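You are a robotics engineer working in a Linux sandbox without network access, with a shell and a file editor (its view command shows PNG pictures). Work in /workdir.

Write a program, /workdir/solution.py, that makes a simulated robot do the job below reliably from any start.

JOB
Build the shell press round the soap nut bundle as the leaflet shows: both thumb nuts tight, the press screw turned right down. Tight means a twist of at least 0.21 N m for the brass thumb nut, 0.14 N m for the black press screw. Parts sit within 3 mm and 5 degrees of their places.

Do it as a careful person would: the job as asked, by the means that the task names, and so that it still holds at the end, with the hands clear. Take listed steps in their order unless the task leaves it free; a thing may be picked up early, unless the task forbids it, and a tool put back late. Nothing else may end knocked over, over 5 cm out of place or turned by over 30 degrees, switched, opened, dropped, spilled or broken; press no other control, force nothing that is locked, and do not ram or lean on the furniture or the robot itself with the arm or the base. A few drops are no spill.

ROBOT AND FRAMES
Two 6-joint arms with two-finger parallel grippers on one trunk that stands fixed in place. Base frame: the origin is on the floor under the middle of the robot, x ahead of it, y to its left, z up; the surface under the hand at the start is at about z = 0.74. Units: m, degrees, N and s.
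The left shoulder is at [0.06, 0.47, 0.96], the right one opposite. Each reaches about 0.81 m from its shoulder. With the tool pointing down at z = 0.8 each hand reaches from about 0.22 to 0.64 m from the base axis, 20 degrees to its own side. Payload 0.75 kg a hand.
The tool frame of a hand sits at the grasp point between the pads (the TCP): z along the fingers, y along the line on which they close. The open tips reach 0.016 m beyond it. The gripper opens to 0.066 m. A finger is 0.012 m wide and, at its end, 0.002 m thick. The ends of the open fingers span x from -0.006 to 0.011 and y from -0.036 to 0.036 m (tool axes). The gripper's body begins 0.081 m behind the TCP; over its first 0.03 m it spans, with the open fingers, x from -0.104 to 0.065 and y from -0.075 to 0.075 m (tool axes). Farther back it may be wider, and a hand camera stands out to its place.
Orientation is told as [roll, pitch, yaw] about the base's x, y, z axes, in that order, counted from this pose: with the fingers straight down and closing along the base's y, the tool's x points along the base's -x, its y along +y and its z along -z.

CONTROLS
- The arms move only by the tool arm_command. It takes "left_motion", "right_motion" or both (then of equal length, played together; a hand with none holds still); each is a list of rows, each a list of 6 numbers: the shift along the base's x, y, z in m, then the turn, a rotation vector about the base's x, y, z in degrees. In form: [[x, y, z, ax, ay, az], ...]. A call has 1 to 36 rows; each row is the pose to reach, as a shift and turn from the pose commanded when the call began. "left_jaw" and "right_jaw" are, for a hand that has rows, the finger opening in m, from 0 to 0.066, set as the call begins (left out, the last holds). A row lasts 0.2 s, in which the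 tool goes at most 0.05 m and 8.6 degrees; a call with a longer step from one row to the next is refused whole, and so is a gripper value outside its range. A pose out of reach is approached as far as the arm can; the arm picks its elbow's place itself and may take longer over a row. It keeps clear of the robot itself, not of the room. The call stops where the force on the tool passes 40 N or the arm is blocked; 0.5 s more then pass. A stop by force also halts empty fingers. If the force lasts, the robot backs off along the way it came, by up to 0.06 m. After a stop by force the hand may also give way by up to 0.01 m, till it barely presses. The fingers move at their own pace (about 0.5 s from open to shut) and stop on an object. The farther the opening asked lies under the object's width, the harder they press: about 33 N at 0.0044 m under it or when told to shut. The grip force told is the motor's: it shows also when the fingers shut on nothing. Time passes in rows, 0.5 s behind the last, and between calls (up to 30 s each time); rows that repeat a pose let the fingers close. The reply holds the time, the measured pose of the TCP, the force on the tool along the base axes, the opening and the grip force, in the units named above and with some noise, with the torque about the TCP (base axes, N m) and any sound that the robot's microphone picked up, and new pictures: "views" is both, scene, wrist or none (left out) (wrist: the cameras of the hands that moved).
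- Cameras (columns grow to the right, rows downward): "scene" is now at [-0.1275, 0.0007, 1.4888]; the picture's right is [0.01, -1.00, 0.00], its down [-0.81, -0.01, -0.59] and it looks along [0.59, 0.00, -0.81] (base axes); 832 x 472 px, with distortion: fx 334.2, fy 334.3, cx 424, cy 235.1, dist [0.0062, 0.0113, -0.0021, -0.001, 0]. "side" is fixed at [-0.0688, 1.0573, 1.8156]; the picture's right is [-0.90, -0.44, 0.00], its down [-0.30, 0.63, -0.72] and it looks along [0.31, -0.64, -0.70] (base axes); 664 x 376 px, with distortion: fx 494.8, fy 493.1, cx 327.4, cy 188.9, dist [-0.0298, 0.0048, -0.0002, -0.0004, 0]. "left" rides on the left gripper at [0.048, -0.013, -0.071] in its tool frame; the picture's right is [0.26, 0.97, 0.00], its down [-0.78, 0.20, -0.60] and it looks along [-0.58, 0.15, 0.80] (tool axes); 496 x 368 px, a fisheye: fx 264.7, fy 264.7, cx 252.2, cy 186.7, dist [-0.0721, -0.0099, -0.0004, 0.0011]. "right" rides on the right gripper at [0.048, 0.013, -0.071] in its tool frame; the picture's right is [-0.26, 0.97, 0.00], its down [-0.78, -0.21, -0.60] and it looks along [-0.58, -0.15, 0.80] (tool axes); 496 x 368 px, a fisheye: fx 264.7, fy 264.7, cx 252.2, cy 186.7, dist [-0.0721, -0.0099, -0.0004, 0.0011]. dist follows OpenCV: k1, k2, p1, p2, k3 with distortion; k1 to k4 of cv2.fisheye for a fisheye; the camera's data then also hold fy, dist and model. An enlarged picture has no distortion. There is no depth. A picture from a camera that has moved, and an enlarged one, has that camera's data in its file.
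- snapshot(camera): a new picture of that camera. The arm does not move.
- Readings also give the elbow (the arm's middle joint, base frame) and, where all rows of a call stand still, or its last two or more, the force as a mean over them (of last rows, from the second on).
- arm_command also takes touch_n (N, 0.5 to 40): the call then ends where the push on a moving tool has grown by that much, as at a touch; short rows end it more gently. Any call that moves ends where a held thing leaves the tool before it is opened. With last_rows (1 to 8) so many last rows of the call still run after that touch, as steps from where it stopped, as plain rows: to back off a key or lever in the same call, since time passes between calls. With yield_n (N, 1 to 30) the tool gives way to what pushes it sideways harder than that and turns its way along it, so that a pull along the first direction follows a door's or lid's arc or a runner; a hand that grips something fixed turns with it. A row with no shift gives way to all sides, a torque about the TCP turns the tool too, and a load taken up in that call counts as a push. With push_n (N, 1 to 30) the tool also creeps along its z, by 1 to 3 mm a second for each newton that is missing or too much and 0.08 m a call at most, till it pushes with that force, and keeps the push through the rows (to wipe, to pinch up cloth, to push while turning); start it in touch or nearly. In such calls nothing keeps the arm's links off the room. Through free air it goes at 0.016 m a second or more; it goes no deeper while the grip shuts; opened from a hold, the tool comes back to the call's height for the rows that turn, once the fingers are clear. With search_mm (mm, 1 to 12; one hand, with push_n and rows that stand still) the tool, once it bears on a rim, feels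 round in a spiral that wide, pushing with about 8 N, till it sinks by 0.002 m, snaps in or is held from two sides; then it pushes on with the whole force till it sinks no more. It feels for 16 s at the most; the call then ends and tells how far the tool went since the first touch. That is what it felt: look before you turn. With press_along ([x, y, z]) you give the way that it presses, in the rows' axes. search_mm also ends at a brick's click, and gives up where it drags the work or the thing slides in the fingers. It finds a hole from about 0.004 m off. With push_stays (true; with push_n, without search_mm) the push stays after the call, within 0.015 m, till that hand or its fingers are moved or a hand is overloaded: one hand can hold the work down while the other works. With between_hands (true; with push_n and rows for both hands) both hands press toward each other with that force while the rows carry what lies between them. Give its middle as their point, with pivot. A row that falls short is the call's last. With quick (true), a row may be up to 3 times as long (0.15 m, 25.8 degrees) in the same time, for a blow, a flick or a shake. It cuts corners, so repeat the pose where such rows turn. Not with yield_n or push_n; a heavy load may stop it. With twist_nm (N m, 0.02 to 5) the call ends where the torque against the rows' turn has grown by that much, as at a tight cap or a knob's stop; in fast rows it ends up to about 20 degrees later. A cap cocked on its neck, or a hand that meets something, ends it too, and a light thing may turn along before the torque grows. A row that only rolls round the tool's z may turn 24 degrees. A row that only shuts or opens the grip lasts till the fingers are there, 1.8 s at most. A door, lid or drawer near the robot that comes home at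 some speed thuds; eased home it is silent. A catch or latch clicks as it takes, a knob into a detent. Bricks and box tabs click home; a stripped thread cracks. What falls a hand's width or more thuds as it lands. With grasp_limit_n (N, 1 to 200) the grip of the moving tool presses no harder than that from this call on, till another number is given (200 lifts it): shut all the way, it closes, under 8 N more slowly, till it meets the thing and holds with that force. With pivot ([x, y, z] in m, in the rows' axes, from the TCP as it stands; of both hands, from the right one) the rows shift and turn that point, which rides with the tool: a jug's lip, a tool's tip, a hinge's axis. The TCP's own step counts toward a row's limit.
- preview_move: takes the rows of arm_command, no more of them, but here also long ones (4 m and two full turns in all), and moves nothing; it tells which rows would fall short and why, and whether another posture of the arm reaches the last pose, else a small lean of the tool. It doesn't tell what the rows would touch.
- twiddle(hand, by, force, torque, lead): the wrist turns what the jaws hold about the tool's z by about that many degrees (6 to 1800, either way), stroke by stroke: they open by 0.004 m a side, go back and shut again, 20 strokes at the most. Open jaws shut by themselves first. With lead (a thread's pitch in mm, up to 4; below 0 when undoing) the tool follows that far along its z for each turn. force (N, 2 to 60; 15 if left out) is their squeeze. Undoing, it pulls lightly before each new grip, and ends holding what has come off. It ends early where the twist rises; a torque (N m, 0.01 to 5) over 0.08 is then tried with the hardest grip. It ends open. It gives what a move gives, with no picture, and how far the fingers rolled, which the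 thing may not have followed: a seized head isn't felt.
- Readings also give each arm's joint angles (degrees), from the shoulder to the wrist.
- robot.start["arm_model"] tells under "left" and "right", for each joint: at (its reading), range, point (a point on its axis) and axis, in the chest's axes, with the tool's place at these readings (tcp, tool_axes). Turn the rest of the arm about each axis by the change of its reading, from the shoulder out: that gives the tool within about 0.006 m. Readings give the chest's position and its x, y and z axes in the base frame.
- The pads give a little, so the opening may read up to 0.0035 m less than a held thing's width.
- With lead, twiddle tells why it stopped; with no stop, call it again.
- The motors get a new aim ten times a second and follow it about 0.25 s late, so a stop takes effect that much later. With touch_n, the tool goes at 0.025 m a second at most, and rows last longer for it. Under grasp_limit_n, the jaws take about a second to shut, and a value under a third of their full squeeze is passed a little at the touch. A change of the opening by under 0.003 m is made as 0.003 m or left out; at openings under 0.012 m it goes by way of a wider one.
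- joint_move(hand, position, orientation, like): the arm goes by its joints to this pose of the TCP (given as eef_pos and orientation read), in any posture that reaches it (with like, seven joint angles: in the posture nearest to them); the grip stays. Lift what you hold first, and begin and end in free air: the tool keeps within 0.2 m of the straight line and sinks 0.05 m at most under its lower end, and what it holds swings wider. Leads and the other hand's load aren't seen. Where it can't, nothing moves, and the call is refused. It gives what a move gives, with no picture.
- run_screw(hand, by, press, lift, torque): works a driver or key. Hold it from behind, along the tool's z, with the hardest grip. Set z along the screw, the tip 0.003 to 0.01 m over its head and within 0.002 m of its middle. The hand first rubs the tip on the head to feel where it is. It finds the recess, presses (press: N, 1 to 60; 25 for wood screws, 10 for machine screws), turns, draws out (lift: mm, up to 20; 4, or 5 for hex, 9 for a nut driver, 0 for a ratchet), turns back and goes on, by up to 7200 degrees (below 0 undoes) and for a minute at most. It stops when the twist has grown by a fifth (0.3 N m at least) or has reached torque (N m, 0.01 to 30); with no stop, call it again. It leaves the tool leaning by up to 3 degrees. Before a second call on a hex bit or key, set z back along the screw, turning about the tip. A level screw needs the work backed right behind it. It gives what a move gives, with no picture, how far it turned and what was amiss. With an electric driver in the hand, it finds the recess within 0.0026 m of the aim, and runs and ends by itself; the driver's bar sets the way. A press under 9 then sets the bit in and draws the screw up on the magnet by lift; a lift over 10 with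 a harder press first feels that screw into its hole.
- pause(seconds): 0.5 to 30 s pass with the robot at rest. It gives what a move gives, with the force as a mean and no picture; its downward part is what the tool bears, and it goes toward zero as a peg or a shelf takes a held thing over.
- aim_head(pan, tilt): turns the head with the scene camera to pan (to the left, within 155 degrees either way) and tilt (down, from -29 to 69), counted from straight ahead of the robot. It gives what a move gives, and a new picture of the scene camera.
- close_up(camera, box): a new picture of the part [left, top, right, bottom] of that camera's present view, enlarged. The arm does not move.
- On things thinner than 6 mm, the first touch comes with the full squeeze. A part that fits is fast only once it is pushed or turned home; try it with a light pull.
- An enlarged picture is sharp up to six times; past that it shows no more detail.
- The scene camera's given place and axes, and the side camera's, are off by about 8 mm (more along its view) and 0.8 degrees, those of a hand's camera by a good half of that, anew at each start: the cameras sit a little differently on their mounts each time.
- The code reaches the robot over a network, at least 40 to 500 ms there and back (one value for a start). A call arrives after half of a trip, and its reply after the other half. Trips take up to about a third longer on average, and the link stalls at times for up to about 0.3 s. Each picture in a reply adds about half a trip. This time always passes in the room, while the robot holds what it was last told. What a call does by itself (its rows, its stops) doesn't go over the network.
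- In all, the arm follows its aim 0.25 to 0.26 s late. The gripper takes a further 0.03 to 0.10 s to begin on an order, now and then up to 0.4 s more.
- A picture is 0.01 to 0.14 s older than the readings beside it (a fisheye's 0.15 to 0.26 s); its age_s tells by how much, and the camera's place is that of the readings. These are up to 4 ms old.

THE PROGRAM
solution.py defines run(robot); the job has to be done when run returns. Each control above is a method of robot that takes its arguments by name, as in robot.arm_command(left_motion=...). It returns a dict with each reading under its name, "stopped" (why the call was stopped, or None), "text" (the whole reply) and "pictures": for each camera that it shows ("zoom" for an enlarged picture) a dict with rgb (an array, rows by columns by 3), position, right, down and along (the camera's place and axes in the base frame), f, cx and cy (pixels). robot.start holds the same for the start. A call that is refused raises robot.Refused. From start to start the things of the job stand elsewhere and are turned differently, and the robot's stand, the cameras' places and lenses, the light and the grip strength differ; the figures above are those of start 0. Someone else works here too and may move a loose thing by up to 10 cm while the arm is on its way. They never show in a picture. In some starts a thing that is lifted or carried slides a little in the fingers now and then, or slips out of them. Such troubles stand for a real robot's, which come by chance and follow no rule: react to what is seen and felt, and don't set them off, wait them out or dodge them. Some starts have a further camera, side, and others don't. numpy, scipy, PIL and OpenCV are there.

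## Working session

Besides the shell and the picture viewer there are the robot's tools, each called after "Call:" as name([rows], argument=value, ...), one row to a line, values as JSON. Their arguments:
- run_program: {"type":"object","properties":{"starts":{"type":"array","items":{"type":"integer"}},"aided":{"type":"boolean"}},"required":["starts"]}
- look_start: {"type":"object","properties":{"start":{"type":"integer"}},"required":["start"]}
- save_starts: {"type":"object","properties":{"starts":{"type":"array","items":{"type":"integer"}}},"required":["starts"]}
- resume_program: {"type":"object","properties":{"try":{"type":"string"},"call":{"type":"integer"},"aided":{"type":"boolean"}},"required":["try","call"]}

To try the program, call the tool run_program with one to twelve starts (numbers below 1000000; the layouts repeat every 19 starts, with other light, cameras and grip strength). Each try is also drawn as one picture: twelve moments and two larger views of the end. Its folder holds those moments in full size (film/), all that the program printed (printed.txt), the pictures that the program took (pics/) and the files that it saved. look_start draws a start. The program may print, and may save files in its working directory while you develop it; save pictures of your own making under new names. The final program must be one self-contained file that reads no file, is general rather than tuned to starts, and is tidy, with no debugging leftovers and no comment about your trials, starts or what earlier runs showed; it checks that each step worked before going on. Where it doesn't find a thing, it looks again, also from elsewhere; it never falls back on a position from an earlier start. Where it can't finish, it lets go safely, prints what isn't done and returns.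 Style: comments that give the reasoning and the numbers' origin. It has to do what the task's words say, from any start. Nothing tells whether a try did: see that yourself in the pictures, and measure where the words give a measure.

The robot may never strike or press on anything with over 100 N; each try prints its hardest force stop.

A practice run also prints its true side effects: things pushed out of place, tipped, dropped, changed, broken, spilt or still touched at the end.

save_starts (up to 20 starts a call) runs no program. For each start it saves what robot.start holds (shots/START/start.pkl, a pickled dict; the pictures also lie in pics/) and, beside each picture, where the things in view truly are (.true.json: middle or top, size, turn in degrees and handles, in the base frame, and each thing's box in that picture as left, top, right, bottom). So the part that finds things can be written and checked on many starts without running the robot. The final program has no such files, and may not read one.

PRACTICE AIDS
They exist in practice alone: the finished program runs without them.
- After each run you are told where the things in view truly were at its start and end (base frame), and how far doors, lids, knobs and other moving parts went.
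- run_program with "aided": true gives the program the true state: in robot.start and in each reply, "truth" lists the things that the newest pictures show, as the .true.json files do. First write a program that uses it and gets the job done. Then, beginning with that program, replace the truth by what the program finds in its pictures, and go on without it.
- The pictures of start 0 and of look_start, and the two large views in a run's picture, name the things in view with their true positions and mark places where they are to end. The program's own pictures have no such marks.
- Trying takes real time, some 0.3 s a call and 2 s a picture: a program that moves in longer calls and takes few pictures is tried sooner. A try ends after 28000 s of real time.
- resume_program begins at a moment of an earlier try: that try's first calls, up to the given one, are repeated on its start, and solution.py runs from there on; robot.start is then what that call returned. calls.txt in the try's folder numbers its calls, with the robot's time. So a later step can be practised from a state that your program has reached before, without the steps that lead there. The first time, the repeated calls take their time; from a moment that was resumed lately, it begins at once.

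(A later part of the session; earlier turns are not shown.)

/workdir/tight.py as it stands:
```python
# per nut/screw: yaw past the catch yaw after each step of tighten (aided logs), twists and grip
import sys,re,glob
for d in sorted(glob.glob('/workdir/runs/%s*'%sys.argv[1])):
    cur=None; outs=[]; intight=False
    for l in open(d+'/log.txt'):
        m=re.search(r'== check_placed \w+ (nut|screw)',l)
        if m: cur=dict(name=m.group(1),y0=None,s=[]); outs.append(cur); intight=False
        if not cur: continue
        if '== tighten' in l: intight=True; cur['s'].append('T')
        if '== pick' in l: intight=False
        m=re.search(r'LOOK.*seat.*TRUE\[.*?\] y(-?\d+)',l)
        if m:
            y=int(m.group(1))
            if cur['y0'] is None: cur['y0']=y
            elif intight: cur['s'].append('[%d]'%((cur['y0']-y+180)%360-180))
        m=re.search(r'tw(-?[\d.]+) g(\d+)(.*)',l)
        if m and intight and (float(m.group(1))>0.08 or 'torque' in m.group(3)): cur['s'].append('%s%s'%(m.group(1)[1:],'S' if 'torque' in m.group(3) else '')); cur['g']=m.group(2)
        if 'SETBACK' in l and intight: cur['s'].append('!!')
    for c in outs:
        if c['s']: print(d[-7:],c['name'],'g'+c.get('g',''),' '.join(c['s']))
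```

```bash
cd /workdir && cat src/fit.py src/parts.py; cat exp/wrap.py; cat tmp/t56.py tmp/t66.py; cat lg.sh sum.sh dev.sh
```

```text
# ----------------------------------------------------------------------------
# Fitting shapes to pictures
# ----------------------------------------------------------------------------

class Body:
    """Something with a pose, counted from the body that carries it, if any."""

    def __init__(self, name, shape=None, place=None, parent=None):
        self.name, self.shape, self.parent = name, shape, parent
        self.local = np.eye(4) if place is None else place

    @property
    def pose(self):
        return self.local if self.parent is None else self.parent.pose @ self.local

    @pose.setter
    def pose(self, T):
        self.local = T if self.parent is None else inv(self.parent.pose) @ T

    @property
    def position(self):
        return self.pose[:3, 3]

    @property
    def axis(self):
        return self.pose[:3, 2]

    @property
    def middle(self):
        return apply(self.pose, self.shape.middle)

    def hang_on(self, parent):
        T = self.pose
        self.parent = parent
        self.pose = T

    def rides_on(self, other):
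        return self is other or (self.parent is not None and self.parent.rides_on(other))


def gap(a, b, enough=0.03):
    """The clearance between two bodies; beyond enough it is only a lower bound."""
    A, B = a.pose, b.pose
    apart = np.linalg.norm(apply(A, a.shape.middle) - apply(B, b.shape.middle)) - a.shape.radius - b.shape.radius
    if apart > enough:
        return apart
    between = inv(B) @ A
    return min(b.shape.distance(apply(between, a.shape.skin)), a.shape.distance(apply(inv(between), b.shape.skin)))


def freedom(shift=0.0, turn=0.0, axes=np.eye(3), about=None):
    """Columns of one-sigma changes of a pose: shift in mm and turn in degrees along the axes.

    about is the offset from the body's origin of the point that it would turn about.
    """
    shifts = axes * np.broadcast_to(shift, 3) * MM
    turns = axes * np.broadcast_to(turn, 3) * DEG
    lever = np.zeros((3, 3)) if about is None else np.cross(about, turns.T).T
    columns = np.block([[shifts, lever], [np.zeros((3, 3)), turns]])
    return columns[:, np.abs(columns).sum(axis=0) > 0]


class Traces:
    """The visible edge samples of one body in one picture, and how they move with the unknowns."""

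    def __init__(self, picture, camera, body, scenery, free, spacing):
        self.picture, self.body = picture, body
        T, C = body.pose, camera.pose
        eye = C[:3, 3]
        points, tangents, facing = body.shape.outline(apply(inv(T), eye))
        index = np.flatnonzero(facing)
        world = apply(T, points[index])
        shown = picture.shows(apply(inv(C), world))
        index, world = index[shown], world[shown]
        for other in scenery:
            if len(index) and may_hide(other, world, eye):
                # Look from just in front of the edge, so that what it rests on does not hide it.
                back, front = inv(other.pose), world + 2.5 * MM * unit(eye - world)
                grow = -0.25 * MM if other is body else 0.5 * MM
                seen = ~other.shape.hides(apply(back, front), apply(back, eye), grow)
                index, world = index[seen], world[seen]
        inside = apply(inv(C), world)
        pixels = picture.project(inside)
        slopes = np.stack([(picture.project(inside + d * 1e-5) - pixels) / 1e-5 for d in C[:3, :3]], axis=2)
        along = np.einsum('nij,nj->ni', slopes, tangents[index] @ T[:3, :3].T)
        # Thin the samples out to about one in so many pixels of edge.
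        keep = np.diff(np.floor(np.cumsum(np.minimum(np.linalg.norm(along, axis=1) * Shape.STEP * MM / spacing, 1))),
                       prepend=0) > 0
        self.index, self.world, self.pixels, slopes = index[keep], world[keep], pixels[keep], slopes[keep]
        self.normals = unit(along[keep] @ [[0, 1], [-1, 0]])
        self.scale = picture.focal[0] / np.linalg.norm(inside[keep], axis=1)  # pixels a metre
        self.layer = np.round(np.arctan2(*self.normals.T[::-1]) * DIRECTIONS / math.pi).astype(int) % DIRECTIONS
        blocks = [np.zeros((len(slopes), 2, 0))]
        for mover, basis in free.items():
            sign = int(body.rides_on(mover)) - int(camera.rides_on(mover))
            turning = np.cross((self.world - mover.position)[:, None], slopes)
            blocks.append(sign * np.concatenate([slopes, turning], axis=2) @ basis)
        self.motion = np.concatenate(blocks, axis=2)
        self.across = np.einsum('ni,nik->nk', self.normals, self.motion)

    def hits(self):
        """How well each sample lies on an edge, from 0 to 1."""
        offsets, weights = self.picture.edges_across(self.pixels, self.normals, 5)
        near = np.abs(offsets) < np.hypot(0.9, 0.3 * MM * self.scale)[:, None]
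        return np.minimum((weights * near).max(axis=1) / 0.4, 1)

    def runs_along(self, other):
        """Which samples lie within about a millimetre of one of the other's edges, and in its direction."""
        apart = other.pixels - self.pixels[:, None]
        aside = np.abs(np.einsum('nmi,ni->nm', apart, self.normals)) < np.hypot(1.5, 0.9 * MM * self.scale)[:, None]
        alike = np.abs(self.normals @ other.normals.T) > math.cos(20 * DEG)
        return (aside & alike & (np.linalg.norm(apart, axis=2) < 8)).any(axis=1)


def may_hide(body, points, eye):
    aside = np.linalg.norm(np.cross(unit(points - eye), body.middle - eye), axis=1)
    return aside.min() < body.shape.radius + 2 * MM


class Fit:
    """Moves the free bodies so that the targets' edges lie on edges in the pictures.

    views are (picture, camera) pairs, and free tells how far each body may be off (see freedom).
    The unknowns count in those sigmas, so their prior is a unit Gaussian.
    """

    def __init__(self, views, targets, free, scenery):
        self.views, self.targets, self.free, self.scenery = views, targets, free, scenery
        self.count = sum(basis.shape[1] for basis in free.values())
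        self.state = np.zeros(self.count)
        self.information, self.covariance = np.eye(self.count), np.eye(self.count)
        self.random = np.random.default_rng(0)
        self.start = {body: body.local for body in free}
        self.start_world = {body: body.pose for body in free}

    def set(self, state):
        self.state, first = state, 0
        for body, basis in self.free.items():
            change = basis @ state[first:first + basis.shape[1]]
            first += basis.shape[1]
            shift, turn = change.reshape(2, 3) @ self.start_world[body][:3, :3]
            body.local = self.start[body] @ pose(shift, rot(turn))

    def undo(self):
        self.set(np.zeros(self.count))

    def traces(self, spacing):
        found = [Traces(picture, camera, body, self.scenery, self.free, spacing)
                 for picture, camera in self.views for body in self.targets]
        return [t for t in found if len(t.index) > 2]

    def search(self, samples=2500):
        """Finds the right basin by trying many poses against blurred edges, the best ones ever finer."""
        for rounds in ((1.0, 0.4), (0.15,)):
            traces = self.traces(8)
            if not traces:
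                break
            sway = np.median(np.concatenate([np.linalg.norm(t.motion, axis=(1, 2)) for t in traces]))
            pool = self.state[None]
            for width in rounds:
                tolerance = max(1.3, 0.17 * sway * width)
                credits = {picture: picture.edge_credit(tolerance) for picture in {t.picture for t in traces}}
                for shrink in (1.0, 0.4):
                    noise = self.random.standard_normal((samples, self.count)) * width * shrink
                    pool = np.vstack([pool, pool[np.arange(samples) % len(pool)] + noise])
                    score = -0.5 * (pool ** 2).sum(axis=1)
                    change = (pool - self.state).astype(np.float32)
                    for t in traces:
                        moved = (change @ t.motion.reshape(-1, self.count).T.astype(np.float32))
                        pixels = t.pixels.astype(np.float32) + moved.reshape(len(pool), -1, 2)
                        score += t.picture.earned(credits[t.picture], pixels, t.layer).sum(axis=1)
                    pool = pool[np.argsort(-score)[:25]]
            self.set(pool[0])
        self.covariance = np.eye(self.count) * 0.2 ** 2
        return self

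    def refine(self, rounds=3):
        """Least squares on the edges found across the predicted ones, from many starts at first."""
        for number in range(rounds):
            traces = self.traces(4)
            if not traces:
                break
            offsets, weights = [], []
            for t in traces:
                sway = np.sqrt(np.einsum('nk,kl,nl->n', t.across, self.covariance, t.across))
                found = t.picture.edges_across(t.pixels, t.normals, int(np.clip(2.5 * sway.max() + 3, 4, 24)))
                offsets.append(found[0])
                weights.append(found[1])
            offsets, weights = np.vstack(offsets), np.vstack(weights)
            J = np.vstack([t.across for t in traces])
            # An edge is good to half a pixel, and the shapes to about 0.15 mm.
            floor = np.hypot(0.5, 0.15 * MM * np.concatenate([t.scale for t in traces]))
            sway = np.sqrt(np.einsum('nk,kl,nl->n', J, self.covariance, J))
            starts = self.random.multivariate_normal(np.zeros(self.count), self.covariance, 1 if number else 24)
            starts[0] = 0
            for blur in (0.5, 0.35, 0.25, 0.17, 0.1, 0.05, 0, 0, 0):
                width = np.hypot(floor, blur * sway)
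                misses = offsets - (starts @ J.T)[..., None]
                shares = weights * np.exp(-0.5 * np.minimum((misses / width[:, None]) ** 2, 60))
                total = shares.sum(axis=2) + 0.08
                # Neighbouring samples err alike, so about six of them count as one.
                pull = (shares * misses).sum(axis=2) / total / (6 * width ** 2)
                stiffness = (1 - 0.08 / total) / (6 * width ** 2)
                information = (J.T * stiffness[:, None]) @ J + np.eye(self.count)
                gradient = pull @ J - self.state - starts
                starts = starts + np.linalg.solve(information, gradient[..., None])[..., 0]
            best = np.argmax(np.log(total).sum(axis=1) / 6 - 0.5 * ((self.state + starts) ** 2).sum(axis=1))
            self.set(self.state + starts[best])
            self.information = information[best]
            self.covariance = 4 * np.linalg.inv(self.information)
        return self

    def support(self):
        """The share of the visible edge samples that lie on an edge."""
        hits = np.concatenate([np.zeros(0)] + [t.hits() for t in self.traces(4)])
        return hits.sum() / max(len(hits), 1)


# ----------------------------------------------------------------------------
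# The kit and the gripper. Sizes are in mm, measured on the parts; each part's origin is the
# middle of its underside.
# ----------------------------------------------------------------------------

TABLE = 0.740
POST = 66 * MM  # from the frame's middle to either post
TIP = 16 * MM  # how far the fingers reach beyond the TCP
PAD = np.array([1, 0, 13]) * MM  # where they bear on a part, in the tool's axes


def board_shape():
    shape = Shape(2 * math.pi).slab(300, 145, 8, 2, step=4)
    for x in (165, 235):  # the bridge's rests
        shape.box((x - 4, -103, 8), (x + 4, -67, 18))
    holder = [(13, 8), (10, 8), (10, 30), (6.5, 30), (6.5, 9)]
    return shape.lathe(holder, at=(200, 80)).tube(6.5, 10, 8, 30, at=(200, 80))


def frame_shape():
    shape = Shape(math.pi).slab(88, 52, 16, 3)
    ring = [(39, 16), (34.4, 16), (34.4, 21), (31.3, 21), (30.3, 20), (30.3, 16), (0, 16)]
    shape.lathe(ring, skip=(1, 3)).tube(30.3, 34.4, 16, 20.6)
    post = [(12, 16), (7, 16), (7, 129.6), (4, 129.6), (4, 149.4), (2.8, 150.6), (0, 150.6)]
    for x in (-66, 66):
        shape.lathe(post, at=(x, 0), skip=(3, 4)).tube(0, 7, 16, 129.6, (x, 0)).tube(0, 4, 129.6, 150, (x, 0))
    return shape


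def cup_shape():
    profile = [(0, 0), (29.5, 0), (29.5, 44), (26.5, 44), (26.5, 3)]
    return Shape().lathe(profile).tube(26.5, 29.5, 0, 44).tube(0, 29.5, 0, 3)


def sieve_shape():
    profile = [(0, 0), (24.4, 0), (25.8, 1.4), (25.8, 6), (29.5, 6), (29.5, 16), (25.7, 16), (24.5, 14.8),
               (24.5, 10), (0, 10)]
    return Shape().lathe(profile, skip=(2, 3)).tube(24.9, 29.5, 6, 16).tube(0, 25, 0, 10)


def basket_shape():
    profile = [(22.4, 5), (22.4, 0), (24, 0), (24, 48), (22.4, 48), (22.4, 5)]
    return Shape().lathe(profile, skip=(1,)).tube(22.4, 24, 0, 48)


def bundle_shape():
    barrel = [(0, 0), (14.8, 0), (18.6, 5), (19.8, 12.5), (19.1, 21.8), (16.5, 27), (9, 30), (0, 30)]
    shape = Shape().lathe(barrel, smooth=True).lathe([(9, 30), (7.5, 30), (5.3, 30), (0, 30)])
    return shape.tube(0, 19, 5, 22).tube(0, 15.5, 0, 27.5).tube(0, 9, 27.5, 30)


def ram_shape():
    profile = [(0, 0), (21, 0), (21, 8), (9, 8), (9, 29), (8, 30), (0, 30)]
    return Shape().lathe(profile, skip=(4,)).tube(0, 21, 0, 8).tube(0, 9, 8, 29.5)


def bridge_shape():
    shape = Shape(math.pi).box((-82, -15, 0), (82, 15, 12))
    for x in (-66, 66):
        shape.lathe([(7, 12), (4.4, 12), (4.4, 11)], at=(x, 0))
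    return shape.lathe([(11, 12), (11, 13.4), (7.6, 13.4), (6.3, 12.2), (6.3, 11)], skip=(2,))


def nut_shape():
    profile = [(4.3, 1), (4.3, 0), (7.5, 0), (7.5, 5), (13.8, 5), (13.8, 14), (4.3, 14), (4.3, 13)]
    return Shape().lathe(profile).tube(0, 13.8, 5, 14).tube(0, 7.5, 0, 5)


def screw_shape():
    shape = Shape(math.pi / 3).lathe([(0, 0), (4.6, 0), (5.9, 1.3), (5.9, 38.3)], skip=(2,)).tube(0, 5.9, 0, 38.3)
    # The knob has six lobes, one of them on the x axis, and a 1 mm chamfer on top.
    a = np.arange(72) * math.pi / 36
    out = np.c_[np.cos(a), np.sin(a), 0 * a]
    r = 21.1 + 1.9 * np.cos(6 * a)[:, None]
    tangents = unit(np.cross(UP, out) * r - out * 6 * 1.9 * np.sin(6 * a)[:, None])
    normals = np.cross(tangents, UP)
    shape.add(out * r + UP * 38.3, tangents, normals, -UP, True)
    shape.add(out * r + UP * 49, tangents, normals, unit(normals + UP), False)
    shape.add(out * (r - 1) + UP * 50, tangents, unit(normals + UP), UP, True)
    for lobe in out[::12, :2] * 17:
        shape.lathe([(6, 38.3), (6, 49)], lobe).tube(0, 6, 38.3, 49.3, lobe)
    return shape.tube(0, 19.2, 38.3, 49.3)


def finger_shape(side):
    """In the tool's axes with the jaws shut. Three straight edges outline it in the hand's camera."""
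    mirror = np.array([1, side, 1])
    corners = [(x, y, z) for xs, ys, z in (((-1.2, 8.7), (0, 2), 16), ((-23, 21), (6, 28), -45),
                                           ((-23, 23), (4, 28), -81)) for x in xs for y in ys]
    shape = Shape().hull(np.array(corners) * mirror)
    for a, b in (((8.7, 0, 16), (-1.2, 0, 16)), ((-1.2, 0, 16), (-17.6, 4.5, -30)),
                 ((8.7, 1.9, 16), (13.9, 13.2, -10))):
        shape.line(mirror * a, mirror * b, (1, 0, -1), (1, 0, -1), step=1)
    return shape


def palm_shape(side):
    """The finger rail, the wrist, the unused camera on one side and the fisheye on the other."""
    shape = Shape().block((-30, -75, -111), (30, 75, -81)).block((-35, -45, -235), (35, 45, -111))
    return shape.block((-104, -25, -145), (-30, 25, -81)).block((30, 13 * side - 12, -95), (66, 13 * side + 12, -66))


# ---- development wrapper (not part of the final program) ----
import os, pickle, time, traceback, glob
np.set_printoptions(precision=1, suppress=True, linewidth=200)
_LOG = open('log.txt', 'w')
_LIMIT = [30, 5000]; _BAD = [0]; _N = [0]; _T = [0.0]; _JOB = [None]; _TRUTH = {}
os.makedirs('looks', exist_ok=True)
_U = np.repeat([MM, DEG], 3)
def log(*a): print('%3d %4.0f' % (_N[0], _T[0]), *a, file=_LOG, flush=True)
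def _ps(b): return '%s t%.1f' % (b.position / MM, angle_between(b.axis, UP) / DEG) + ('' if b.shape.round else ' y%.1f' % (heading(b.pose[:, 0]) / DEG))

def _state(J):
    c = J.cell; bodies = [c.board, c.frame] + c.parts
    def par(b): return None if b.parent is None else 'frame' if b.parent is c.frame else [a.name for a in J.arms if a.hand is b.parent][0]
    return dict(bodies=[(b.local.copy(), par(b), {k: v for k, v in vars(b).items() if isinstance(v, (bool, int, float, np.bool_))}) for b in bodies],
                arms=[dict(cam=a.camera.local, seen=a.error.seen, command=a.command, expected=a.expected, slack=a.slack, read=a.read, opening=a.opening,
                           held=a.held and c.parts.index(a.held)) for a in J.arms],
                head={k: v for k, v in (J.eyes.head or {}).items() if k != 'rgb'}, mirages=list(J.eyes.mirages), head_pose=J.eyes.head_pose, n=_N[0])
def _restore(J, s):
    c = J.cell
    for b, (local, par, attrs) in zip([c.board, c.frame] + c.parts, s['bodies']):
        b.parent = None if par is None else c.frame if par == 'frame' else [a.hand for a in J.arms if a.name == par][0]
        b.local = pose(local[:3, 3], Rotation.from_matrix(local[:3, :3]).as_matrix())
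        for k in ('found', 'fitted', 'placed', 'strayed', 'captive'):
            if k in attrs: setattr(b, k, attrs[k])
        if 'twist' in attrs and 'placed' not in attrs: b.placed = par == 'frame'
    for a, d in zip(J.arms, s['arms']):
        a.camera.local, a.error.seen, a.expected, a.slack = d['cam'], list(d['seen']), d['expected'], d['slack']
        a.command = d.get('command', d['read']); a.error.solve(); a.held = None if d['held'] is None else c.parts[d['held']]
        a.read = d['read']; a.hand.pose = a.error.true(a.read); a.opening = d['opening']
        for f, side in zip(a.fingers, (1, -1)): f.local = pose((0, side * a.opening / 2, 0))
    J.eyes.head, J.eyes.head_pose = s['head'], s['head_pose']; _N[0] = s['n']; J.eyes.mirages[:] = s.get('mirages', [])

def _hook(cls, name, before=None, after=None):
    if not hasattr(cls, name): return
    f = getattr(cls, name)
    def g(self, *a, **k):
        ctx = before(self, *a, **k) if before else None
        try: r = f(self, *a, **k)
        except Setback as e:
            if not getattr(e, 'logged', 0): log('!! SETBACK in', name, ':', e); e.logged = 1; _BAD[0] += 1
            if after and name == 'look': after(self, None, ctx, *a, **k)
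            raise
        if after: after(self, r, ctx, *a, **k)
        return r
    setattr(cls, name, g)

_PICS = []; _LAST = []
_NAMES = dict(cup='drip cup', sieve='sieve', basket='basket', bundle='bundle', ram='wooden ram', bridge='bridge', nut='brass thumb', screw='press screw', frame='press frame')
def _true(b):
    ts = [t for t in _LAST if _NAMES[b.name] in t.get('name', '') and 'centre' in t]
    if not ts: return ''
    t = min(ts, key=lambda t: np.linalg.norm(np.array(t['centre']) - b.middle))
    return ' TRUE%s y%.0f t%.0f' % ((np.array(t['centre']) / MM).round().astype(int), t['yaw'], t.get('tilt', -1))
def _call_after(M, r, ctx, control, **k):
    _N[0] += 1; _T[0] = r.get('t', _T[0]) or _T[0]
    if _BAD[0] > _LIMIT[0] or _T[0] > _LIMIT[1]: raise RuntimeError('dev limit')
    for t in r.get('truth') or []:
        if isinstance(t, dict): _TRUTH.setdefault(_N[0], []).append(t)
    if control in ('snapshot', 'close_up'):
        _PICS.extend(r['pictures'].values())
        if control == 'snapshot' or len(_PICS) == 1: _LAST.clear()
        _LAST.extend(t for t in r.get('truth') or [] if t not in _LAST)
        return
    s = ''
    for a in M.arms:
        if a.name + '_motion' in k or k.get('hand') == a.name:
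            s += ' %s %s o%.1f F%s w%s' % (a.name[0], a.hand.position / MM, a.opening / MM, np.array(r[a.name + '_ft_force']).round().astype(int), np.array(r[a.name + '_joint angles'][4:]).round().astype(int))
            if 'twist_nm' in k or a.name + '_motion' in k and not a.held and 20 < a.opening / MM < 46 and r[a.name + '_grip_force'] > 10: s += ' tw%.2f g%.0f' % (-np.dot(r[a.name + '_wrist_torque'], a.read[:3, 2]), r[a.name + '_grip_force'])
            if a.held: s += ' %s%s' % (a.held.name[:3], (inv(_JOB[0].cell.frame.pose @ a.held.seat) @ a.held.pose)[:3, 3] / MM)
    log('  ', control[:7], s, (r.get('stopped') or '')[:75])
    extra = [l for l in r['text'].split('\n') if l.strip() and not any(l.startswith(w) for w in ('chest', 'left_', 'right_', 'head pan', 't:', 'left joints', 'right joints', 'stopped in'))]
    extra = [l for l in extra if not l.startswith('stops so far')]
    if control == 'twiddle' or extra and control != 'aim_head':
        log('     TEXT', {x: y for x, y in k.items() if 'motion' not in x}, ' / '.join(extra))
_hook(Motion, 'call', after=_call_after)

def _overlay(pic, cam, bodies, scenery):
    im = np.ascontiguousarray(((pic.tone ** 2 - 400) / 255).clip(0, 255)[..., ::-1]).astype(np.uint8)
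    for t in Fit([(pic, cam)], bodies, {}, scenery).traces(5):
        o, w = pic.edges_across(t.pixels, t.normals, 5)
        ok = (w * (np.abs(o) < np.hypot(0.9, 0.3e-3 * t.scale)[:, None])).max(1) > 0.2
        for p, g in zip(t.pixels, ok): cv2.circle(im, (int(p[0] * 16), int(p[1] * 16)), 14, (0, 255, 0) if g else (255, 0, 255), -1, cv2.LINE_AA, 4)
    return im
def _look_before(E, arm, focus=None, *a, **k):
    _PICS.clear(); s = focus or arm.held
    return arm.hand.pose, s and (s.local if s is arm.held else s.pose), _state(_JOB[0])
def _look_after(E, r, ctx, arm, focus=None, *a, **k):
    c = E.cell; s = focus or arm.held; pics = [Picture(p) for p in _PICS]
    if not pics: return
    pickle.dump((ctx[2], arm.name, focus and ([c.board, c.frame] + c.parts).index(focus), _PICS), open('looks/%03d.pkl' % _N[0], 'wb'))
    v = [(p, arm.camera) for p in pics]
    m = 'LOOK %s d%s sup %.2f/%d' % (arm.name[0], difference(arm.hand.pose, ctx[0]) / _U, Fit(v[:1], c.standing(), {}, c.scenery()).support(), sum(len(t.index) for t in Fit(v[:1], c.standing(), {}, c.scenery()).traces(4)))
    if s:
        d = difference(s.local if s is arm.held else s.pose, ctx[1]) / _U
        m += ' | %s sup %.2f d%s %s' % (s.name, support_of(v[-1:], s, c.scenery()), d, _ps(s) if s is not arm.held else '')
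        if s.parent is c.frame: o = inv(s.seat) @ s.local; m += ' seat%s t%.1f' % (o[:3, 3] / MM, angle_between(o[:3, 2], UP) / DEG)
        m += _true(s)
    log(m)
    ims = [_overlay(p, arm.camera, c.standing() + ([arm.held] if arm.held else []), c.scenery()) for p in pics]
    cv2.imwrite('looks/%03d.jpg' % _N[0], np.hstack([cv2.resize(i, (i.shape[1] * 368 // i.shape[0], 368), interpolation=cv2.INTER_AREA) for i in ims]))
_hook(Eyes, 'look', _look_before, _look_after)
def _survey_before(E, *a, **k): _PICS.clear(); return _state(_JOB[0])
def _survey_after(E, r, ctx, *a, **k):
    c = E.cell
    pickle.dump((ctx, _PICS), open('looks/%03d_survey.pkl' % _N[0], 'wb'))
    log('SURVEY', ' | '.join(b.name[:3] + (_ps(b) if getattr(b, 'found', 1) else ' MISSING' + _true(b)) for b in [c.frame] + c.parts if not getattr(b, 'fitted', 0)))
    log('  TRUTH', ' | '.join(b.name[:3] + _true(b)[5:] for b in [c.frame] + c.parts if not getattr(b, 'fitted', 0)))
_hook(Eyes, 'survey', _survey_before, _survey_after)
def _from_after(E, r, ctx, arm):
    pickle.dump((ctx, arm.name, _PICS), open('looks/%03d_from.pkl' % _N[0], 'wb')); c = E.cell
    log('FROM', ' | '.join(b.name[:3] + (_ps(b) if b.found else ' MISSING') + _true(b) for b in c.parts if not b.fitted and b.strayed))
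_hook(Eyes, 'survey_from', _survey_before, _from_after)
_hook(Eyes, 'calibrate', lambda E, a: a.camera.local, lambda E, r, ctx, a: log('MOUNT', a.name, difference(a.camera.local, ctx) / _U))
_hook(Cell, 'route'); _hook(Job, 'bring_frame'); _hook(Job, 'run_down'); _hook(Cell, 'plan_over_seat'); _hook(Motion, 'send'); _hook(Motion, 'roll'); _hook(Job, 'bring'); _hook(Cell, 'plan_put_aside')
_hook(Cell, 'plan', None, lambda C, r, ctx, part, *a, **k: log('PLAN', part.name, r[0].name, 'lean %.0f skew %.0f' % (math.atan2(r[1][0, 2], -r[1][2, 2]) / DEG, math.asin(r[1][2, 1]) / DEG), None if r[3] is None else (r[3][:3, 3] / MM, round(angle_between(r[3][:3, 2], UP) / DEG))))
_hook(Cell, 'plan_drag', None, lambda C, r, ctx: log('DRAG', [(a.name, (np.array(w) / (1, MM, DEG, DEG)).round().tolist()) for a, w in r[0].items()], r[1][3][:3, 3] / MM, r[1][-1][:3, 3] / MM, heading(r[1][-1][:, 0]) / DEG))
def _mark(name):
    def before(J, *a, **k):
        log('==', name, *[x.name for x in a if hasattr(x, 'name')])
        pickle.dump(_state(J), open('ck_%03d.pkl' % _N[0], 'wb'))
    _hook(Job, name, before)
for _n in ('take_posts', 'drag', 'fit', 'pick', 'set_down', 'insert', 'release', 'screw_on', 'check_placed', 'recover', 'leave_posts', 'tighten', 'seek', 'hover'): _mark(_n)
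def _settle_after(J, r, ctx, arm, T, within, point=PAD, **k):
    log('   settled', (apply(arm.hand.pose, point) - apply(T, point)) @ T[:3, :3] / MM, 'rot', difference(arm.hand.pose, T)[3:] / DEG)
_hook(Job, 'settle', None, _settle_after)

RESUME = None
class Shim:
    def __init__(self, real, start): self.real, self.start = real, start
    def __getattr__(self, n): return getattr(self.real, n)
def run(robot):
    t0 = time.time()
    if RESUME and robot.start["t"] > 0:
        first = pickle.load(open('/workdir/runs/%s/start.pkl' % RESUME[0], 'rb'))
        robot = Shim(robot, first)
    pickle.dump(robot.start, open('start.pkl', 'wb'))
    J = _JOB[0] = Job(robot)
    try:
        if isinstance(robot, Shim):
            _restore(J, pickle.load(open('/workdir/runs/%s/ck_%03d.pkl' % RESUME[:2], 'rb')))
            exec(RESUME[2], {**globals(), 'J': J, 'c': J.cell, 'left': J.arms[0], 'right': J.arms[1], 'M': J.motion})
        else:
            J.run()
    except Exception:
        log(traceback.format_exc()); print('EXC', traceback.format_exc().strip().split('\n')[-1])
    log('END fitted', sum(p.fitted for p in J.cell.parts), 'real %.0f s' % (time.time() - t0), 'cpu %.0f' % time.process_time())
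    print('fitted', sum(p.fitted for p in J.cell.parts), 'real %.0f s' % (time.time() - t0))
# why does the planner fail? args run:ck:partindex
from rl import *
import time
for a in sys.argv[1:]:
    run,n,k=a.split(':'); J=load_ck(run,int(n)); c=J.cell; part=c.parts[int(k)]
    print('##',a,part.name,ps(part),'found',part.found,'frame',ps(c.frame))
    ways=c.ways(180) if part.any_turn else c.ways(45,SKEWS)
    t=time.time(); picks=c.grips(part,part.pose,ways)
    print('  picks',[(w[0].name[0],w[1],w[2],round(v[0],1)) for w,v in sorted(picks.items(),key=lambda i:i[1][0])][:10],'%.0fs'%(time.time()-t))
    try:
        arm,grasp,T,place,planned=c.plan(part); print('  plan',arm.name,'lean %.0f'%(math.atan2(grasp[0,2],-grasp[2,2])/DEG),'tool',T[:3,3]/MM,T[:3,2].round(2),None if place is None else (place[:3,3]/MM,round(angle_between(place[:3,2],UP)/DEG)),'%.0fs'%(time.time()-t))
    except Setback as e: print('  ',e)
    if not picks:
        best=[]
        for arm,lean,skew,_ in ways:
            for turn in np.arange(0,360,10 if part.any_turn else 180)*DEG:
                T=part.pose@pose(axes=about_z(turn))@part.grasp(lean,skew)
                if T[2,2]<-0.3 and arm.strain(T)<math.inf:
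                    g=np.min([c.gaps(arm.stand_ins(shifted(T,-T[:3,2]*0.06*s),part.opening(part.grasp(lean,skew))),c.obstacles(but=part)) for s in (0,.5,1)],axis=0)/MM
                    best.append((min(g[:2].min()-6,g[2:].min()),arm.name[0],lean,skew,round(turn/DEG),g.min(axis=1).round(1),g.argmin(axis=1),arm.strain(shifted(T,-T[:3,2]*0.06))))
        for b in sorted(best,key=lambda b:-b[0])[:4]: print('    ',b)
from rl import *
import re
run='045_start58'; d=rundir(run); L=open(d+'/log.txt').read().split('\n')
for f in sorted(glob.glob(d+'/ck_*.pkl')):
    n=int(f[-7:-4])
    if n<285: continue
    J=load_ck(run,n); a=J.arms[1]; k=a.linkage
    l=[x for x in L if re.match(r'\s*%d\s.* r \['%n,x)]
    print(n,'read',(a.read[:3,3]/MM).round(),'true',(a.hand.position/MM).round(),'stretch %.3f cmd %.3f'%(k.stretch(a.read),k.stretch(a.command)),(a.joints/DEG).round(),'exp',(a.expected/DEG).round()[:3],'cmd-read',(difference(a.command,a.read)/U).round(),re.findall(r'w\[.*?\]',l[0]) if l else '')
print(k.upper,k.fore,k.hand)
#!/bin/sh
# lg.sh runprefix [from] [to] [width]
d=$(ls -d /workdir/runs/$1* | head -1)
sed 's/  */ /g; s/\[ /[/g; s/^ //; s/arm_com //' $d/log.txt | awk -v a=${2:-0} -v b=${3:-99999} '($1+0>=a && $1+0<=b) || $1 !~ /^[0-9]+$/' | cut -c1-${4:-230}
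#!/bin/sh
# sum.sh runprefix : plan lines, setbacks and end of each log
for d in /workdir/runs/$1*; do echo "## $(basename $d)"; grep -E 'SETBACK|END|Error|TEXT' $d/log.txt | sed 's/  */ /g; s/!! SETBACK in //' | cut -c1-${2:-150} | head -${3:-12}; done
#!/bin/sh
# dev.sh [run ck code]  -> solution.py with the logging wrapper
cd /workdir && ./build.sh src/cell.py src/eyes.py src/job.py exp/wrap.py
if [ -n "$1" ]; then printf 'RESUME = ("%s", %s, """%s""")\n' "$1" "$2" "$3" >> solution.py; fi
```

```bash
cd /workdir && export OMP_NUM_THREADS=1; export PYTHONPATH=/workdir:$PYTHONPATH; python3 tmp/t56.py 045_start55:263:5; ./lg.sh 045_start55 235 275 200; cat rl.py
```

```text
## 045_start55:263:5 bridge [360.19 -10.89 742.63] t13.7 y85.0 found True frame [270.64 -22.13 740.  ] t0.0 y91.4
  picks [] 1s
   no arm can bring the bridge to its place
     (np.float64(-1.5392546099046513), 'l', -30, 10, 0, array([ 4.5, 46.6,  1.3, -1.5]), array([1, 1, 1, 0]), np.float64(0.9941308615109226))
     (np.float64(-1.5656328915498972), 'l', -38, 10, 0, array([ 5.5, 52.9,  0.8, -1.6]), array([1, 1, 1, 0]), np.float64(1.8037719645665349))
     (np.float64(-2.0337535238404874), 'l', 38, -10, 180, array([ 5. , 52.6, -2. , -1.1]), array([1, 1, 0, 0]), np.float64(1.844610875094245))
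     (np.float64(-2.619793414376721), 'l', -30, 18, 0, array([13.2, 41.1,  4.7, -2.6]), array([4, 1, 1, 0]), np.float64(1.0575161720359385))
235 422 l [271.4 -24.2 883.5] o16.4 F[1 -2 2] w[-2 81 0] ram[-0.5 -0.1 10.6] 
236 424 l [271.5 -24.2 873.6] o16.4 F[1 -1 10] w[-2 79 0] ram[-0.7 -0.2 0.8] 
236 424 == release left
237 426 l [271.5 -24.4 873.6] o16.4 F[3 -6 2] w[-2 79 0] ram[-0.9 -0.2 0.8] 
238 428 l [271.6 -24.7 872.8] o31.5 F[1 -5 0] w[-2 79 0] 
239 430 l [271.7 -24.1 898. ] o31.5 F[0 -2 -2] w[-2 83 0] 
239 430 == check_placed left ram
241 430 LOOK l d[-0.3 0.6 0.1 -0.1 -0.1 0.1] sup 0.76/772 | ram sup 0.95 d[-0.1 0.8 -0.6 0.4 0.3 0. ] [271.1 -23.2 834.1] t0.1 seat[-0.5 -0.2 0.1] t0.1
241 430 == fit bridge
241 430 PLAN bridge right lean 0 skew 0 None
241 430 == pick right bridge
242 436 l [252.5 496.7 1063.7] o31.5 F[3 0 2] w[0 94 -7] 
243 437 l [251.7 496.7 1063.4] o31.5 F[3 0 2] w[0 94 -7] 
244 442 r [399.9 -139.8 815.9] o53.9 F[-4 -3 1] w[-3 65 -57] 
246 442 LOOK r d[0.4 0.3 1.9 0.5 1. 0.2] sup 0.81/512 | bridge sup 0.98 d[0.5 -0.7 1.1 -0.4 0.1 -0.2] [405. -141. 758.5] t5.3 y106.4
247 445 r [404.8 -137.1 789.8] o53.9 F[0 0 3] w[-5 60 -55] 
249 445 LOOK r d[-0.5 0. -0.2 -0. -0.3 0. ] sup 0.84/438 | bridge sup 0.94 d[-0.1 -0.4 -0.1 -0.2 0.4 -0. ] [404.9 -141.4 758.4] t5.4 y106.4
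250 448 r [404.5 -136.9 779.5] o53.9 F[1 1 2] w[-5 59 -55] 
251 450 r [404. -139.6 777.5] o53.9 F[0 0 1] w[-6 59 -55] 
251 450 settled [0.9 0.4 0.7] rot [-0.4 -0.1 0.3]
252 451 r [404.4 -139.1 776.9] o29.7 F[2 3 6] w[-6 58 -55] tw0.01 g33 
253 454 r [400.8 -141.9 801.6] o29.7 F[1 0 -8] w[-5 63 -55] bri[-123.8 -125.8 -86.4] 
253 454 == insert right
254 458 r [304.6 -18.5 928.6] o0.0 F[0 1 3] w[-1 80 -28] bri[4.7 -33.9 40.4] stopped in row 17 (right hand): the held thing left the tool; the commanded
254 458 TEXT {} heard: thud
254 458 !! SETBACK in send : a move ended early: stopped in row 17 (right hand): the held thing left the tool; the commanded pose is now the measured one
254 458 == recover
255 459 r [304.4 -18.7 928.5] o0.0 F[-1 -2 -2] w[-1 81 -28] 
256 460 r [304.4 -19.4 928.6] o16.1 F[-3 -5 -1] w[-1 81 -28] 
257 463 r [303.7 -18.7 978.6] o16.1 F[0 0 -3] w[-1 91 -28] 
258 464 joint_m r [303.2 -19.2 976.1] o16.1 F[0 2 1] w[-1 91 -28] 
259 469 r [250.9 -498.5 1050.5] o16.1 F[4 0 1] w[1 92 -8] 
263 469 SURVEY fra[270.6 -22.1 739.2] t0.0 y91.4 | bri[360.2 -10.9 742.6] t13.7 y85.0 | nut[542.2 -101.1 747.9] t0.0 | nut[507.3 -212. 747.9] t0.0 | scr[594.7 -136. 748.1] t0.0 y27.8
263 469 TRUTH fra | bri | nut | nut | scr
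263 469 == fit bridge
263 469 !! SETBACK in plan : no arm can bring the bridge to its place
263 469 == recover
267 469 SURVEY fra[270.6 -22.1 739.2] t0.0 y91.5 | bri[359.6 -10.9 743.5] t13.8 y84.8 | nut[542.1 -101.1 747.9] t0.0 | nut[507.3 -212. 747.9] t0.0 | scr[594.7 -136. 748.2] t0.0 y27.8
267 469 TRUTH fra | bri | nut | nut | scr
267 469 == fit bridge
267 469 !! SETBACK in plan : no arm can bring the bridge to its place
267 469 == recover
271 469 SURVEY fra[270.6 -22.1 739.2] t0.0 y91.4 | bri[359.5 -10.9 743.7] t13.7 y84.8 | nut[542.1 -101.1 747.9] t0.0 | nut[507.3 -212. 747.9] t0.0 | scr[594.7 -136. 748.2] t0.0 y27.8
271 469 TRUTH fra | bri | nut | nut | scr
271 469 == fit bridge
271 469 !! SETBACK in plan : no arm can bring the bridge to its place
271 469 == recover
275 469 SURVEY fra[270.6 -22.1 739.2] t0.0 y91.4 | bri[359.4 -10.9 743.9] t13.7 y84.7 | nut[542.1 -101.1 747.9] t0.0 | nut[507.3 -212. 747.9] t0.0 | scr[594.7 -136. 748.2] t0.0 y27.8
275 469 TRUTH fra | bri | nut | nut | scr
275 469 == fit bridge
275 469 !! SETBACK in plan : no arm can bring the bridge to its place
275 469 == recover
# replay helpers: load(run, n) -> J with the state before look n and the pictures of that look
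import sys,os,pickle,glob,numpy as np,cv2
sys.path.insert(0,'/workdir'); from devlib import *
G={}
for n in 'geom parts fit find kin arm cell eyes job'.split(): exec(compile(open('/workdir/src/%s.py'%n).read(),n,'exec'),G)
w=open('/workdir/exp/wrap.py').read()
G["_N"]=[0]
exec(w[w.index('def _ps('):w.index('def _hook(')],G); exec(w[w.index('def _overlay('):w.index('def _look_before(')],G)
globals().update({k:v for k,v in G.items() if not k.startswith('__')})
ps,overlay=G['_ps'],G['_overlay']; U=np.repeat([MM,DEG],3)
class Replay:
    def __init__(s,start,pics): s.start,s.pics=start,list(pics)
    def snapshot(s,camera): return {'pictures':{camera:s.pics.pop(0)}}
    def close_up(s,camera,box): return {'pictures':{'zoom':s.pics.pop(0)}}
def rundir(run): return sorted(glob.glob('/workdir/runs/%s*'%run))[0]
def start_of(d):
    f=d+'/start.pkl'; return pickle.load(open(f,'rb'))
def load(run,n):
    d=rundir(run); st,arm,focus,pics=pickle.load(open(d+'/looks/%03d.pkl'%n,'rb'))
    J=Job(Replay(start_of(d),pics)); G['_restore'](J,st); c=J.cell
    arm=[a for a in J.arms if a.name==arm][0]
    return J,arm,(None if focus is None else ([c.board,c.frame]+c.parts)[focus]),pics
def load_survey(run,n):
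    d=rundir(run); st,pics=pickle.load(open(d+'/looks/%03d_survey.pkl'%n,'rb'))
    J=Job(Replay(start_of(d),pics)); G['_restore'](J,st); return J,pics
def load_ck(run,n):
    d=rundir(run); J=Job(Replay(start_of(d),[])); G['_restore'](J,pickle.load(open(d+'/ck_%03d.pkl'%n,'rb'))); return J
```

```bash
cd /workdir && export OMP_NUM_THREADS=1; export PYTHONPATH=/workdir:$PYTHONPATH; python3 tight.py 045; ./lg.sh 045_start58 270 345 190
```

```text
start52 nut g33 T 0.02S .01S
start52 nut g33 T 0.05S 0.02S
start52 screw g33 T 0.04S 0.10S
start53 nut g33 T !! 0.08S T 0.12S 0.03S
start53 nut g33 T 0.06S 0.16S
start53 screw g33 T .01S 0.14S
start56 nut g32 T .22 .20 .30 .30 .30 .20 .24 .37 .26 .23 .30 .16 .25 .28 .24
start56 nut g32 T .21 0.09S .23 .19 .25 .34 .20 .24 .33 .31 .25 .31 .31 .26 .26 .32 .09
start56 screw g33 T 0.02S 0.06S
start57 nut g27 T .27 .27 .49 .23 .28 .16 .28 .33 .19 .24 .31 .25 .22 .27 .30
start57 nut g27 T .32 .31 .21 .30 .26 .21 .27 .31 .22 .26 .26 .22 .29 .30 .28
start57 screw g27 T .00S .00S
start59 nut g23 T .15 .20 .15 .15 .15 .14 .12 .19 .16 .11 .10 .12 .21 .14
start59 nut g22 T .22 .16 .17 .16 .14 .16 .23 .21 .18 .19 .10 .18 .16 .19
start59 screw g23 T 0.04S 0.03S
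start60 nut g33 T 0.03S .00S
start60 nut g33 T 0.13S 0.13S
start60 screw g33 T .03S 0.03S
start61 nut g31 T .26 0.14S 0.00S
start61 nut g31 T 0.10S 0.00S
start61 screw g31 T 0.06S .03S
start62 nut g21 T .19 .18 .09 .16 .17 .22 .14 .20 .25 .11 .18 .21 .20 .19 .22
start62 nut g21 T .22 .14 .19 .21 .24 .18 .23 .25 .20 .26 .23 .14 .19 .22
start62 screw g21 T 0.04S 0.03S
start63 nut g33 T .29 .00S 0.04S
start63 nut g34 T .03S 0.10S
start63 screw g33 T 0.06S 0.08S
270 513 l [422.6 182.4 794.5] o42.1 F[-1 2 1] w[-1 54 -4] 
272 513 LOOK l d[-0. -0.4 0.3 0. 0.1 -0.1] sup 0.91/202 | ram sup 0.98 d[0. -0.1 0.1 0. -0. 0. ] [422.8 182.6 748.6] t0.0
273 516 l [423. 181.9 787.1] o42.1 F[1 0 2] w[-1 53 -4] 
273 516 settled [0.4 -0.5 -1. ] rot [-0. 0.3 -0.2]
274 517 l [423.2 181.9 786.8] o16.6 F[1 -1 4] w[-1 53 -4] 
275 520 l [421.8 182.9 817.7] o16.6 F[2 -1 -4] w[-1 57 -4] ram[-233.1 141.5 -54.5] 
275 520 == insert left
276 524 l [263.1 -38.9 904.1] o16.6 F[1 -1 1] w[-2 83 2] ram[0.4 1.7 32. ] 
277 526 l [263.2 -39. 903.7] o16.6 F[0 0 1] w[-2 82 2] ram[0.5 1.8 31.6] 
279 526 LOOK l d[-0.3 0.5 -0. -0. -0.1 0. ] sup 0.78/541 | ram sup 0.96 d[-0.3 -0.2 -0.3 -0.3 -0.3 0. ] 
280 529 l [263.3 -37.6 890.9] o16.6 F[1 -2 1] w[-1 80 2] ram[-0.5 2.2 19. ] 
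281 531 l [261.9 -37.3 891.2] o16.6 F[-1 1 -1] w[-1 81 1] ram[-0.7 0.4 19.3] 
282 533 l [261.7 -37.6 892.2] o16.6 F[2 -5 0] w[-1 81 2] ram[-0.3 0.2 20.3] 
282 533 settled [0.1 0.3 1.7] rot [0.2 0.1 0.3]
284 533 LOOK l d[0.5 0. 0. -0. 0.1 -0.1] sup 0.84/554 | ram sup 0.97 d[0. -0. -0. 0. 0. 0.] 
285 536 l [262. -36.8 882.1] o16.6 F[2 -4 2] w[-1 78 2] ram[-1.3 0.2 10.2] 
286 538 l [262.3 -37.4 872.1] o16.6 F[1 -1 5] w[-1 76 2] ram[-0.5 0.6 0.2] 
286 538 == release left
287 540 l [262.2 -37.4 872.1] o16.6 F[3 -9 2] w[-1 76 2] ram[-0.5 0.5 0.2] 
288 541 l [262.6 -36.3 871.3] o31.7 F[3 -8 0] w[-1 76 2] 
289 543 l [263.3 -35.3 900.2] o31.7 F[0 0 -3] w[-2 81 2] 
289 543 == check_placed left ram
291 543 LOOK l d[-0.2 -0.2 0.2 0.1 -0.2 0.1] sup 0.77/784 | ram sup 0.92 d[0. -0.1 0. 0.7 0.3 0.1] [262.1 -37.2 834.2] t0.4 seat[-0.3 0.7 0.2] t0.4
291 543 == fit bridge
291 543 PLAN bridge right lean 0 skew 10 (array([470. , -49.3, 748. ]), 0)
291 543 == pick right bridge
292 554 l [260.8 491.4 1068.5] o31.7 F[4 0 2] w[1 93 -12] 
293 555 l [250.9 495.4 1065.9] o31.7 F[4 0 1] w[1 93 -13] 
294 559 r [378.7 -153.2 813.3] o53.8 F[-3 -4 2] w[-20 44 -8] 
296 559 LOOK r d[-0.6 0.6 -0.3 -0.1 0. 0. ] sup 0.84/544 | bridge sup 0.97 d[0.3 -1.8 -1.4 -3.1 2.2 -2.9] [401.8 -151.1 754.6] t26.1 y74.7
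297 563 r [391.4 -147.6 786.6] o53.8 F[-4 -5 1] w[-19 48 -8] 
299 563 LOOK r d[0.1 1.3 0.5 -0.1 0.1 -0.3] sup 0.85/522 | bridge sup 0.94 d[0.2 1.2 0.5 -0.1 -0.6 -0.2] [402. -149.8 755. ] t26.7 y74.5
300 566 r [396.5 -145.4 776.3] o53.8 F[-1 0 2] w[-20 46 -7] 
301 568 r [398. -144.3 776. ] o53.8 F[0 0 1] w[-20 45 -6] 
302 569 r [396.4 -148. 773. ] o53.8 F[-2 -4 2] w[-20 45 -7] 
303 571 r [395.8 -148.1 773.7] o53.8 F[-2 -3 2] w[-21 45 -6] 
303 571 settled [1.1 -0.1 1. ] rot [-0.3 0. -0.1]
304 573 r [395.4 -147.8 773.6] o30.7 F[-3 -3 4] w[-20 45 -7] tw0.08 g33 
305 575 r [390.4 -149.7 798. ] o29.9 F[0 2 -9] w[-19 49 -9] bri[102.7 145.2 -90.3] 
305 575 == set_down right
306 580 r [470.8 -52.5 789.6] o29.9 F[1 1 -3] w[10 71 43] bri[-4.5 210.4 -99.8] 
307 581 r [470.7 -52.6 789.1] o29.9 F[2 1 -2] w[10 71 43] bri[-4.4 210.3 -100.3] 
309 581 LOOK r d[-0.6 -1.5 -0. -0. 0.2 0.4] sup 0.80/125 | bridge sup 0.88 d[-1. 0.2 1.8 -4.2 -2.5 -0.2] 
310 584 r [468.7 -52.3 773.5] o29.9 F[-10 -9 -2] w[8 80 46] bri[-3.6 208.6 -117.7] 
311 586 r [470.5 -49.8 773.2] o29.9 F[-6 -6 -2] w[8 82 46] bri[-6.2 210. -118. ] 
311 586 settled [-0.4 0.4 2.4] rot [-0.1 0.1 -0.1]
312 588 r [470.2 -49.4 771.8] o29.9 F[-5 -6 5] w[8 82 46] bri[-6.7 209.6 -119.4] 
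312 588 == release right
313 590 r [472.2 -47.6 777.7] o29.9 F[1 1 -3] w[8 82 46] bri[-8.7 211.7 -113.6] 
314 591 r [471.5 -48.4 772. ] o43.7 F[8 7 -2] w[8 81 45] 
315 594 r [477.1 -51.2 811.9] o43.7 F[6 5 -3] w[8 87 46] 
317 594 LOOK r d[0.2 0.1 4.1 1. -0.5 -0.3] sup 0.85/356 | bridge sup 0.98 d[0.1 1.2 -2.4 -0.5 0.2 -0.2] [472.3 -45.1 753.7] t0.0 y0.2
317 594 PLAN bridge right lean 15 skew 0 None
317 594 == pick right bridge
318 597 r [457.1 -43.4 823.8] o53.8 F[8 10 -1] w[-11 68 57] 
320 597 LOOK r d[-0.4 -0.1 2.3 0.4 -0.2 -0.1] sup 0.83/405 | bridge sup 0.96 d[-0.7 0.4 -0.1 -0. 0. -0.1] [471.6 -44.7 753.5] t0.0 y0.1
321 601 r [463. -45.3 792. ] o53.8 F[-6 -7 1] w[-12 65 58] 
323 601 LOOK r d[-0.3 1.5 -0.1 0. -0.4 0. ] sup 0.85/400 | bridge sup 0.90 d[0.2 0.6 -0.1 -1.1 -0.4 0.1] [471.8 -44.1 753.4] t1.2 y0.2
324 604 r [468. -44.4 773.8] o53.8 F[-6 -7 2] w[-12 66 58] 
324 604 settled [1. -0.7 -0.9] rot [0.2 -0.1 -0.2]
325 605 r [468.5 -44.1 774. ] o29.9 F[-2 0 3] w[-12 66 58] tw0.03 g33 
326 608 r [469.4 -42.2 808.6] o0.0 F[-7 -8 1] w[-12 70 57] bri[-12.9 211.8 -81.6] stopped in row 8 (right hand): the held thing left the tool; the commanded 
326 608 !! SETBACK in send : a move ended early: stopped in row 8 (right hand): the held thing left the tool; the commanded pose is now the measured one
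326 608 == recover
327 609 r [469.5 -42.1 808.7] o0.0 F[-5 -7 -1] w[-12 70 57] 
328 611 r [469.4 -41.9 809.3] o16.1 F[-6 -7 0] w[-12 71 57] 
329 614 r [457.3 -39.8 859. ] o16.1 F[6 8 -1] w[-11 76 57] 
330 615 joint_m r [456.7 -40.7 854.5] o16.1 F[2 2 4] w[-11 76 57] 
331 620 r [251.4 -499.6 1051.5] o16.1 F[4 -1 2] w[2 91 -2] 
332 621 r [251.2 -499.9 1051.4] o16.1 F[3 -1 0] w[2 91 -2] 
336 621 SURVEY fra[261.2 -36.7 739.4] t0.0 y-94.8 | bri[469.3 -49.4 748.1] t0.0 y-0.2 | nut[517.1 -124.1 747.9] t0.0 | nut[559. -255.7 747.9] t0.0 | scr[595. -181.8 748.2] t0.0 y27.9
336 621 TRUTH fra | bri | nut | nut | scr
336 621 == fit bridge
336 621 PLAN bridge right lean -8 skew 0 None
336 621 == pick right bridge
337 632 r [489.7 -201.6 920.4] o54.1 F[-6 -4 -1] w[-3 79 -94] 
338 634 r [456.3 -54.2 801.8] o54.1 F[-7 -8 1] w[-4 74 -127] 
340 634 LOOK r d[-0.8 -0.9 -4.9 -0.4 1. 0.2] sup 0.85/634 | bridge sup 0.93 d[0.1 0.5 0.1 0. 0. 0.2] [469.4 -48.9 748.3] t0.0 y0.0
341 638 r [462.4 -49.3 780. ] o54.1 F[-6 -7 2] w[-5 71 -127] 
343 638 LOOK r d[-0.3 0.2 -0.3 -0. 0. 0.1] sup 0.85/571 | bridge sup 0.98 d[-0.1 0. -0. -0. -0. 0.1] [469.3 -48.9 748.2] t0.0 y0.1
344 641 r [465.4 -49.1 767. ] o54.1 F[-7 -8 2] w[-5 70 -127] 
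344 641 settled [-1.2 0.3 0.8] rot [-0.2 0.1 0.1]
345 642 r [465.7 -48.4 766.6] o29.9 F[-2 -3 3] w[-5 70 -127] tw-0.01 g33 
```

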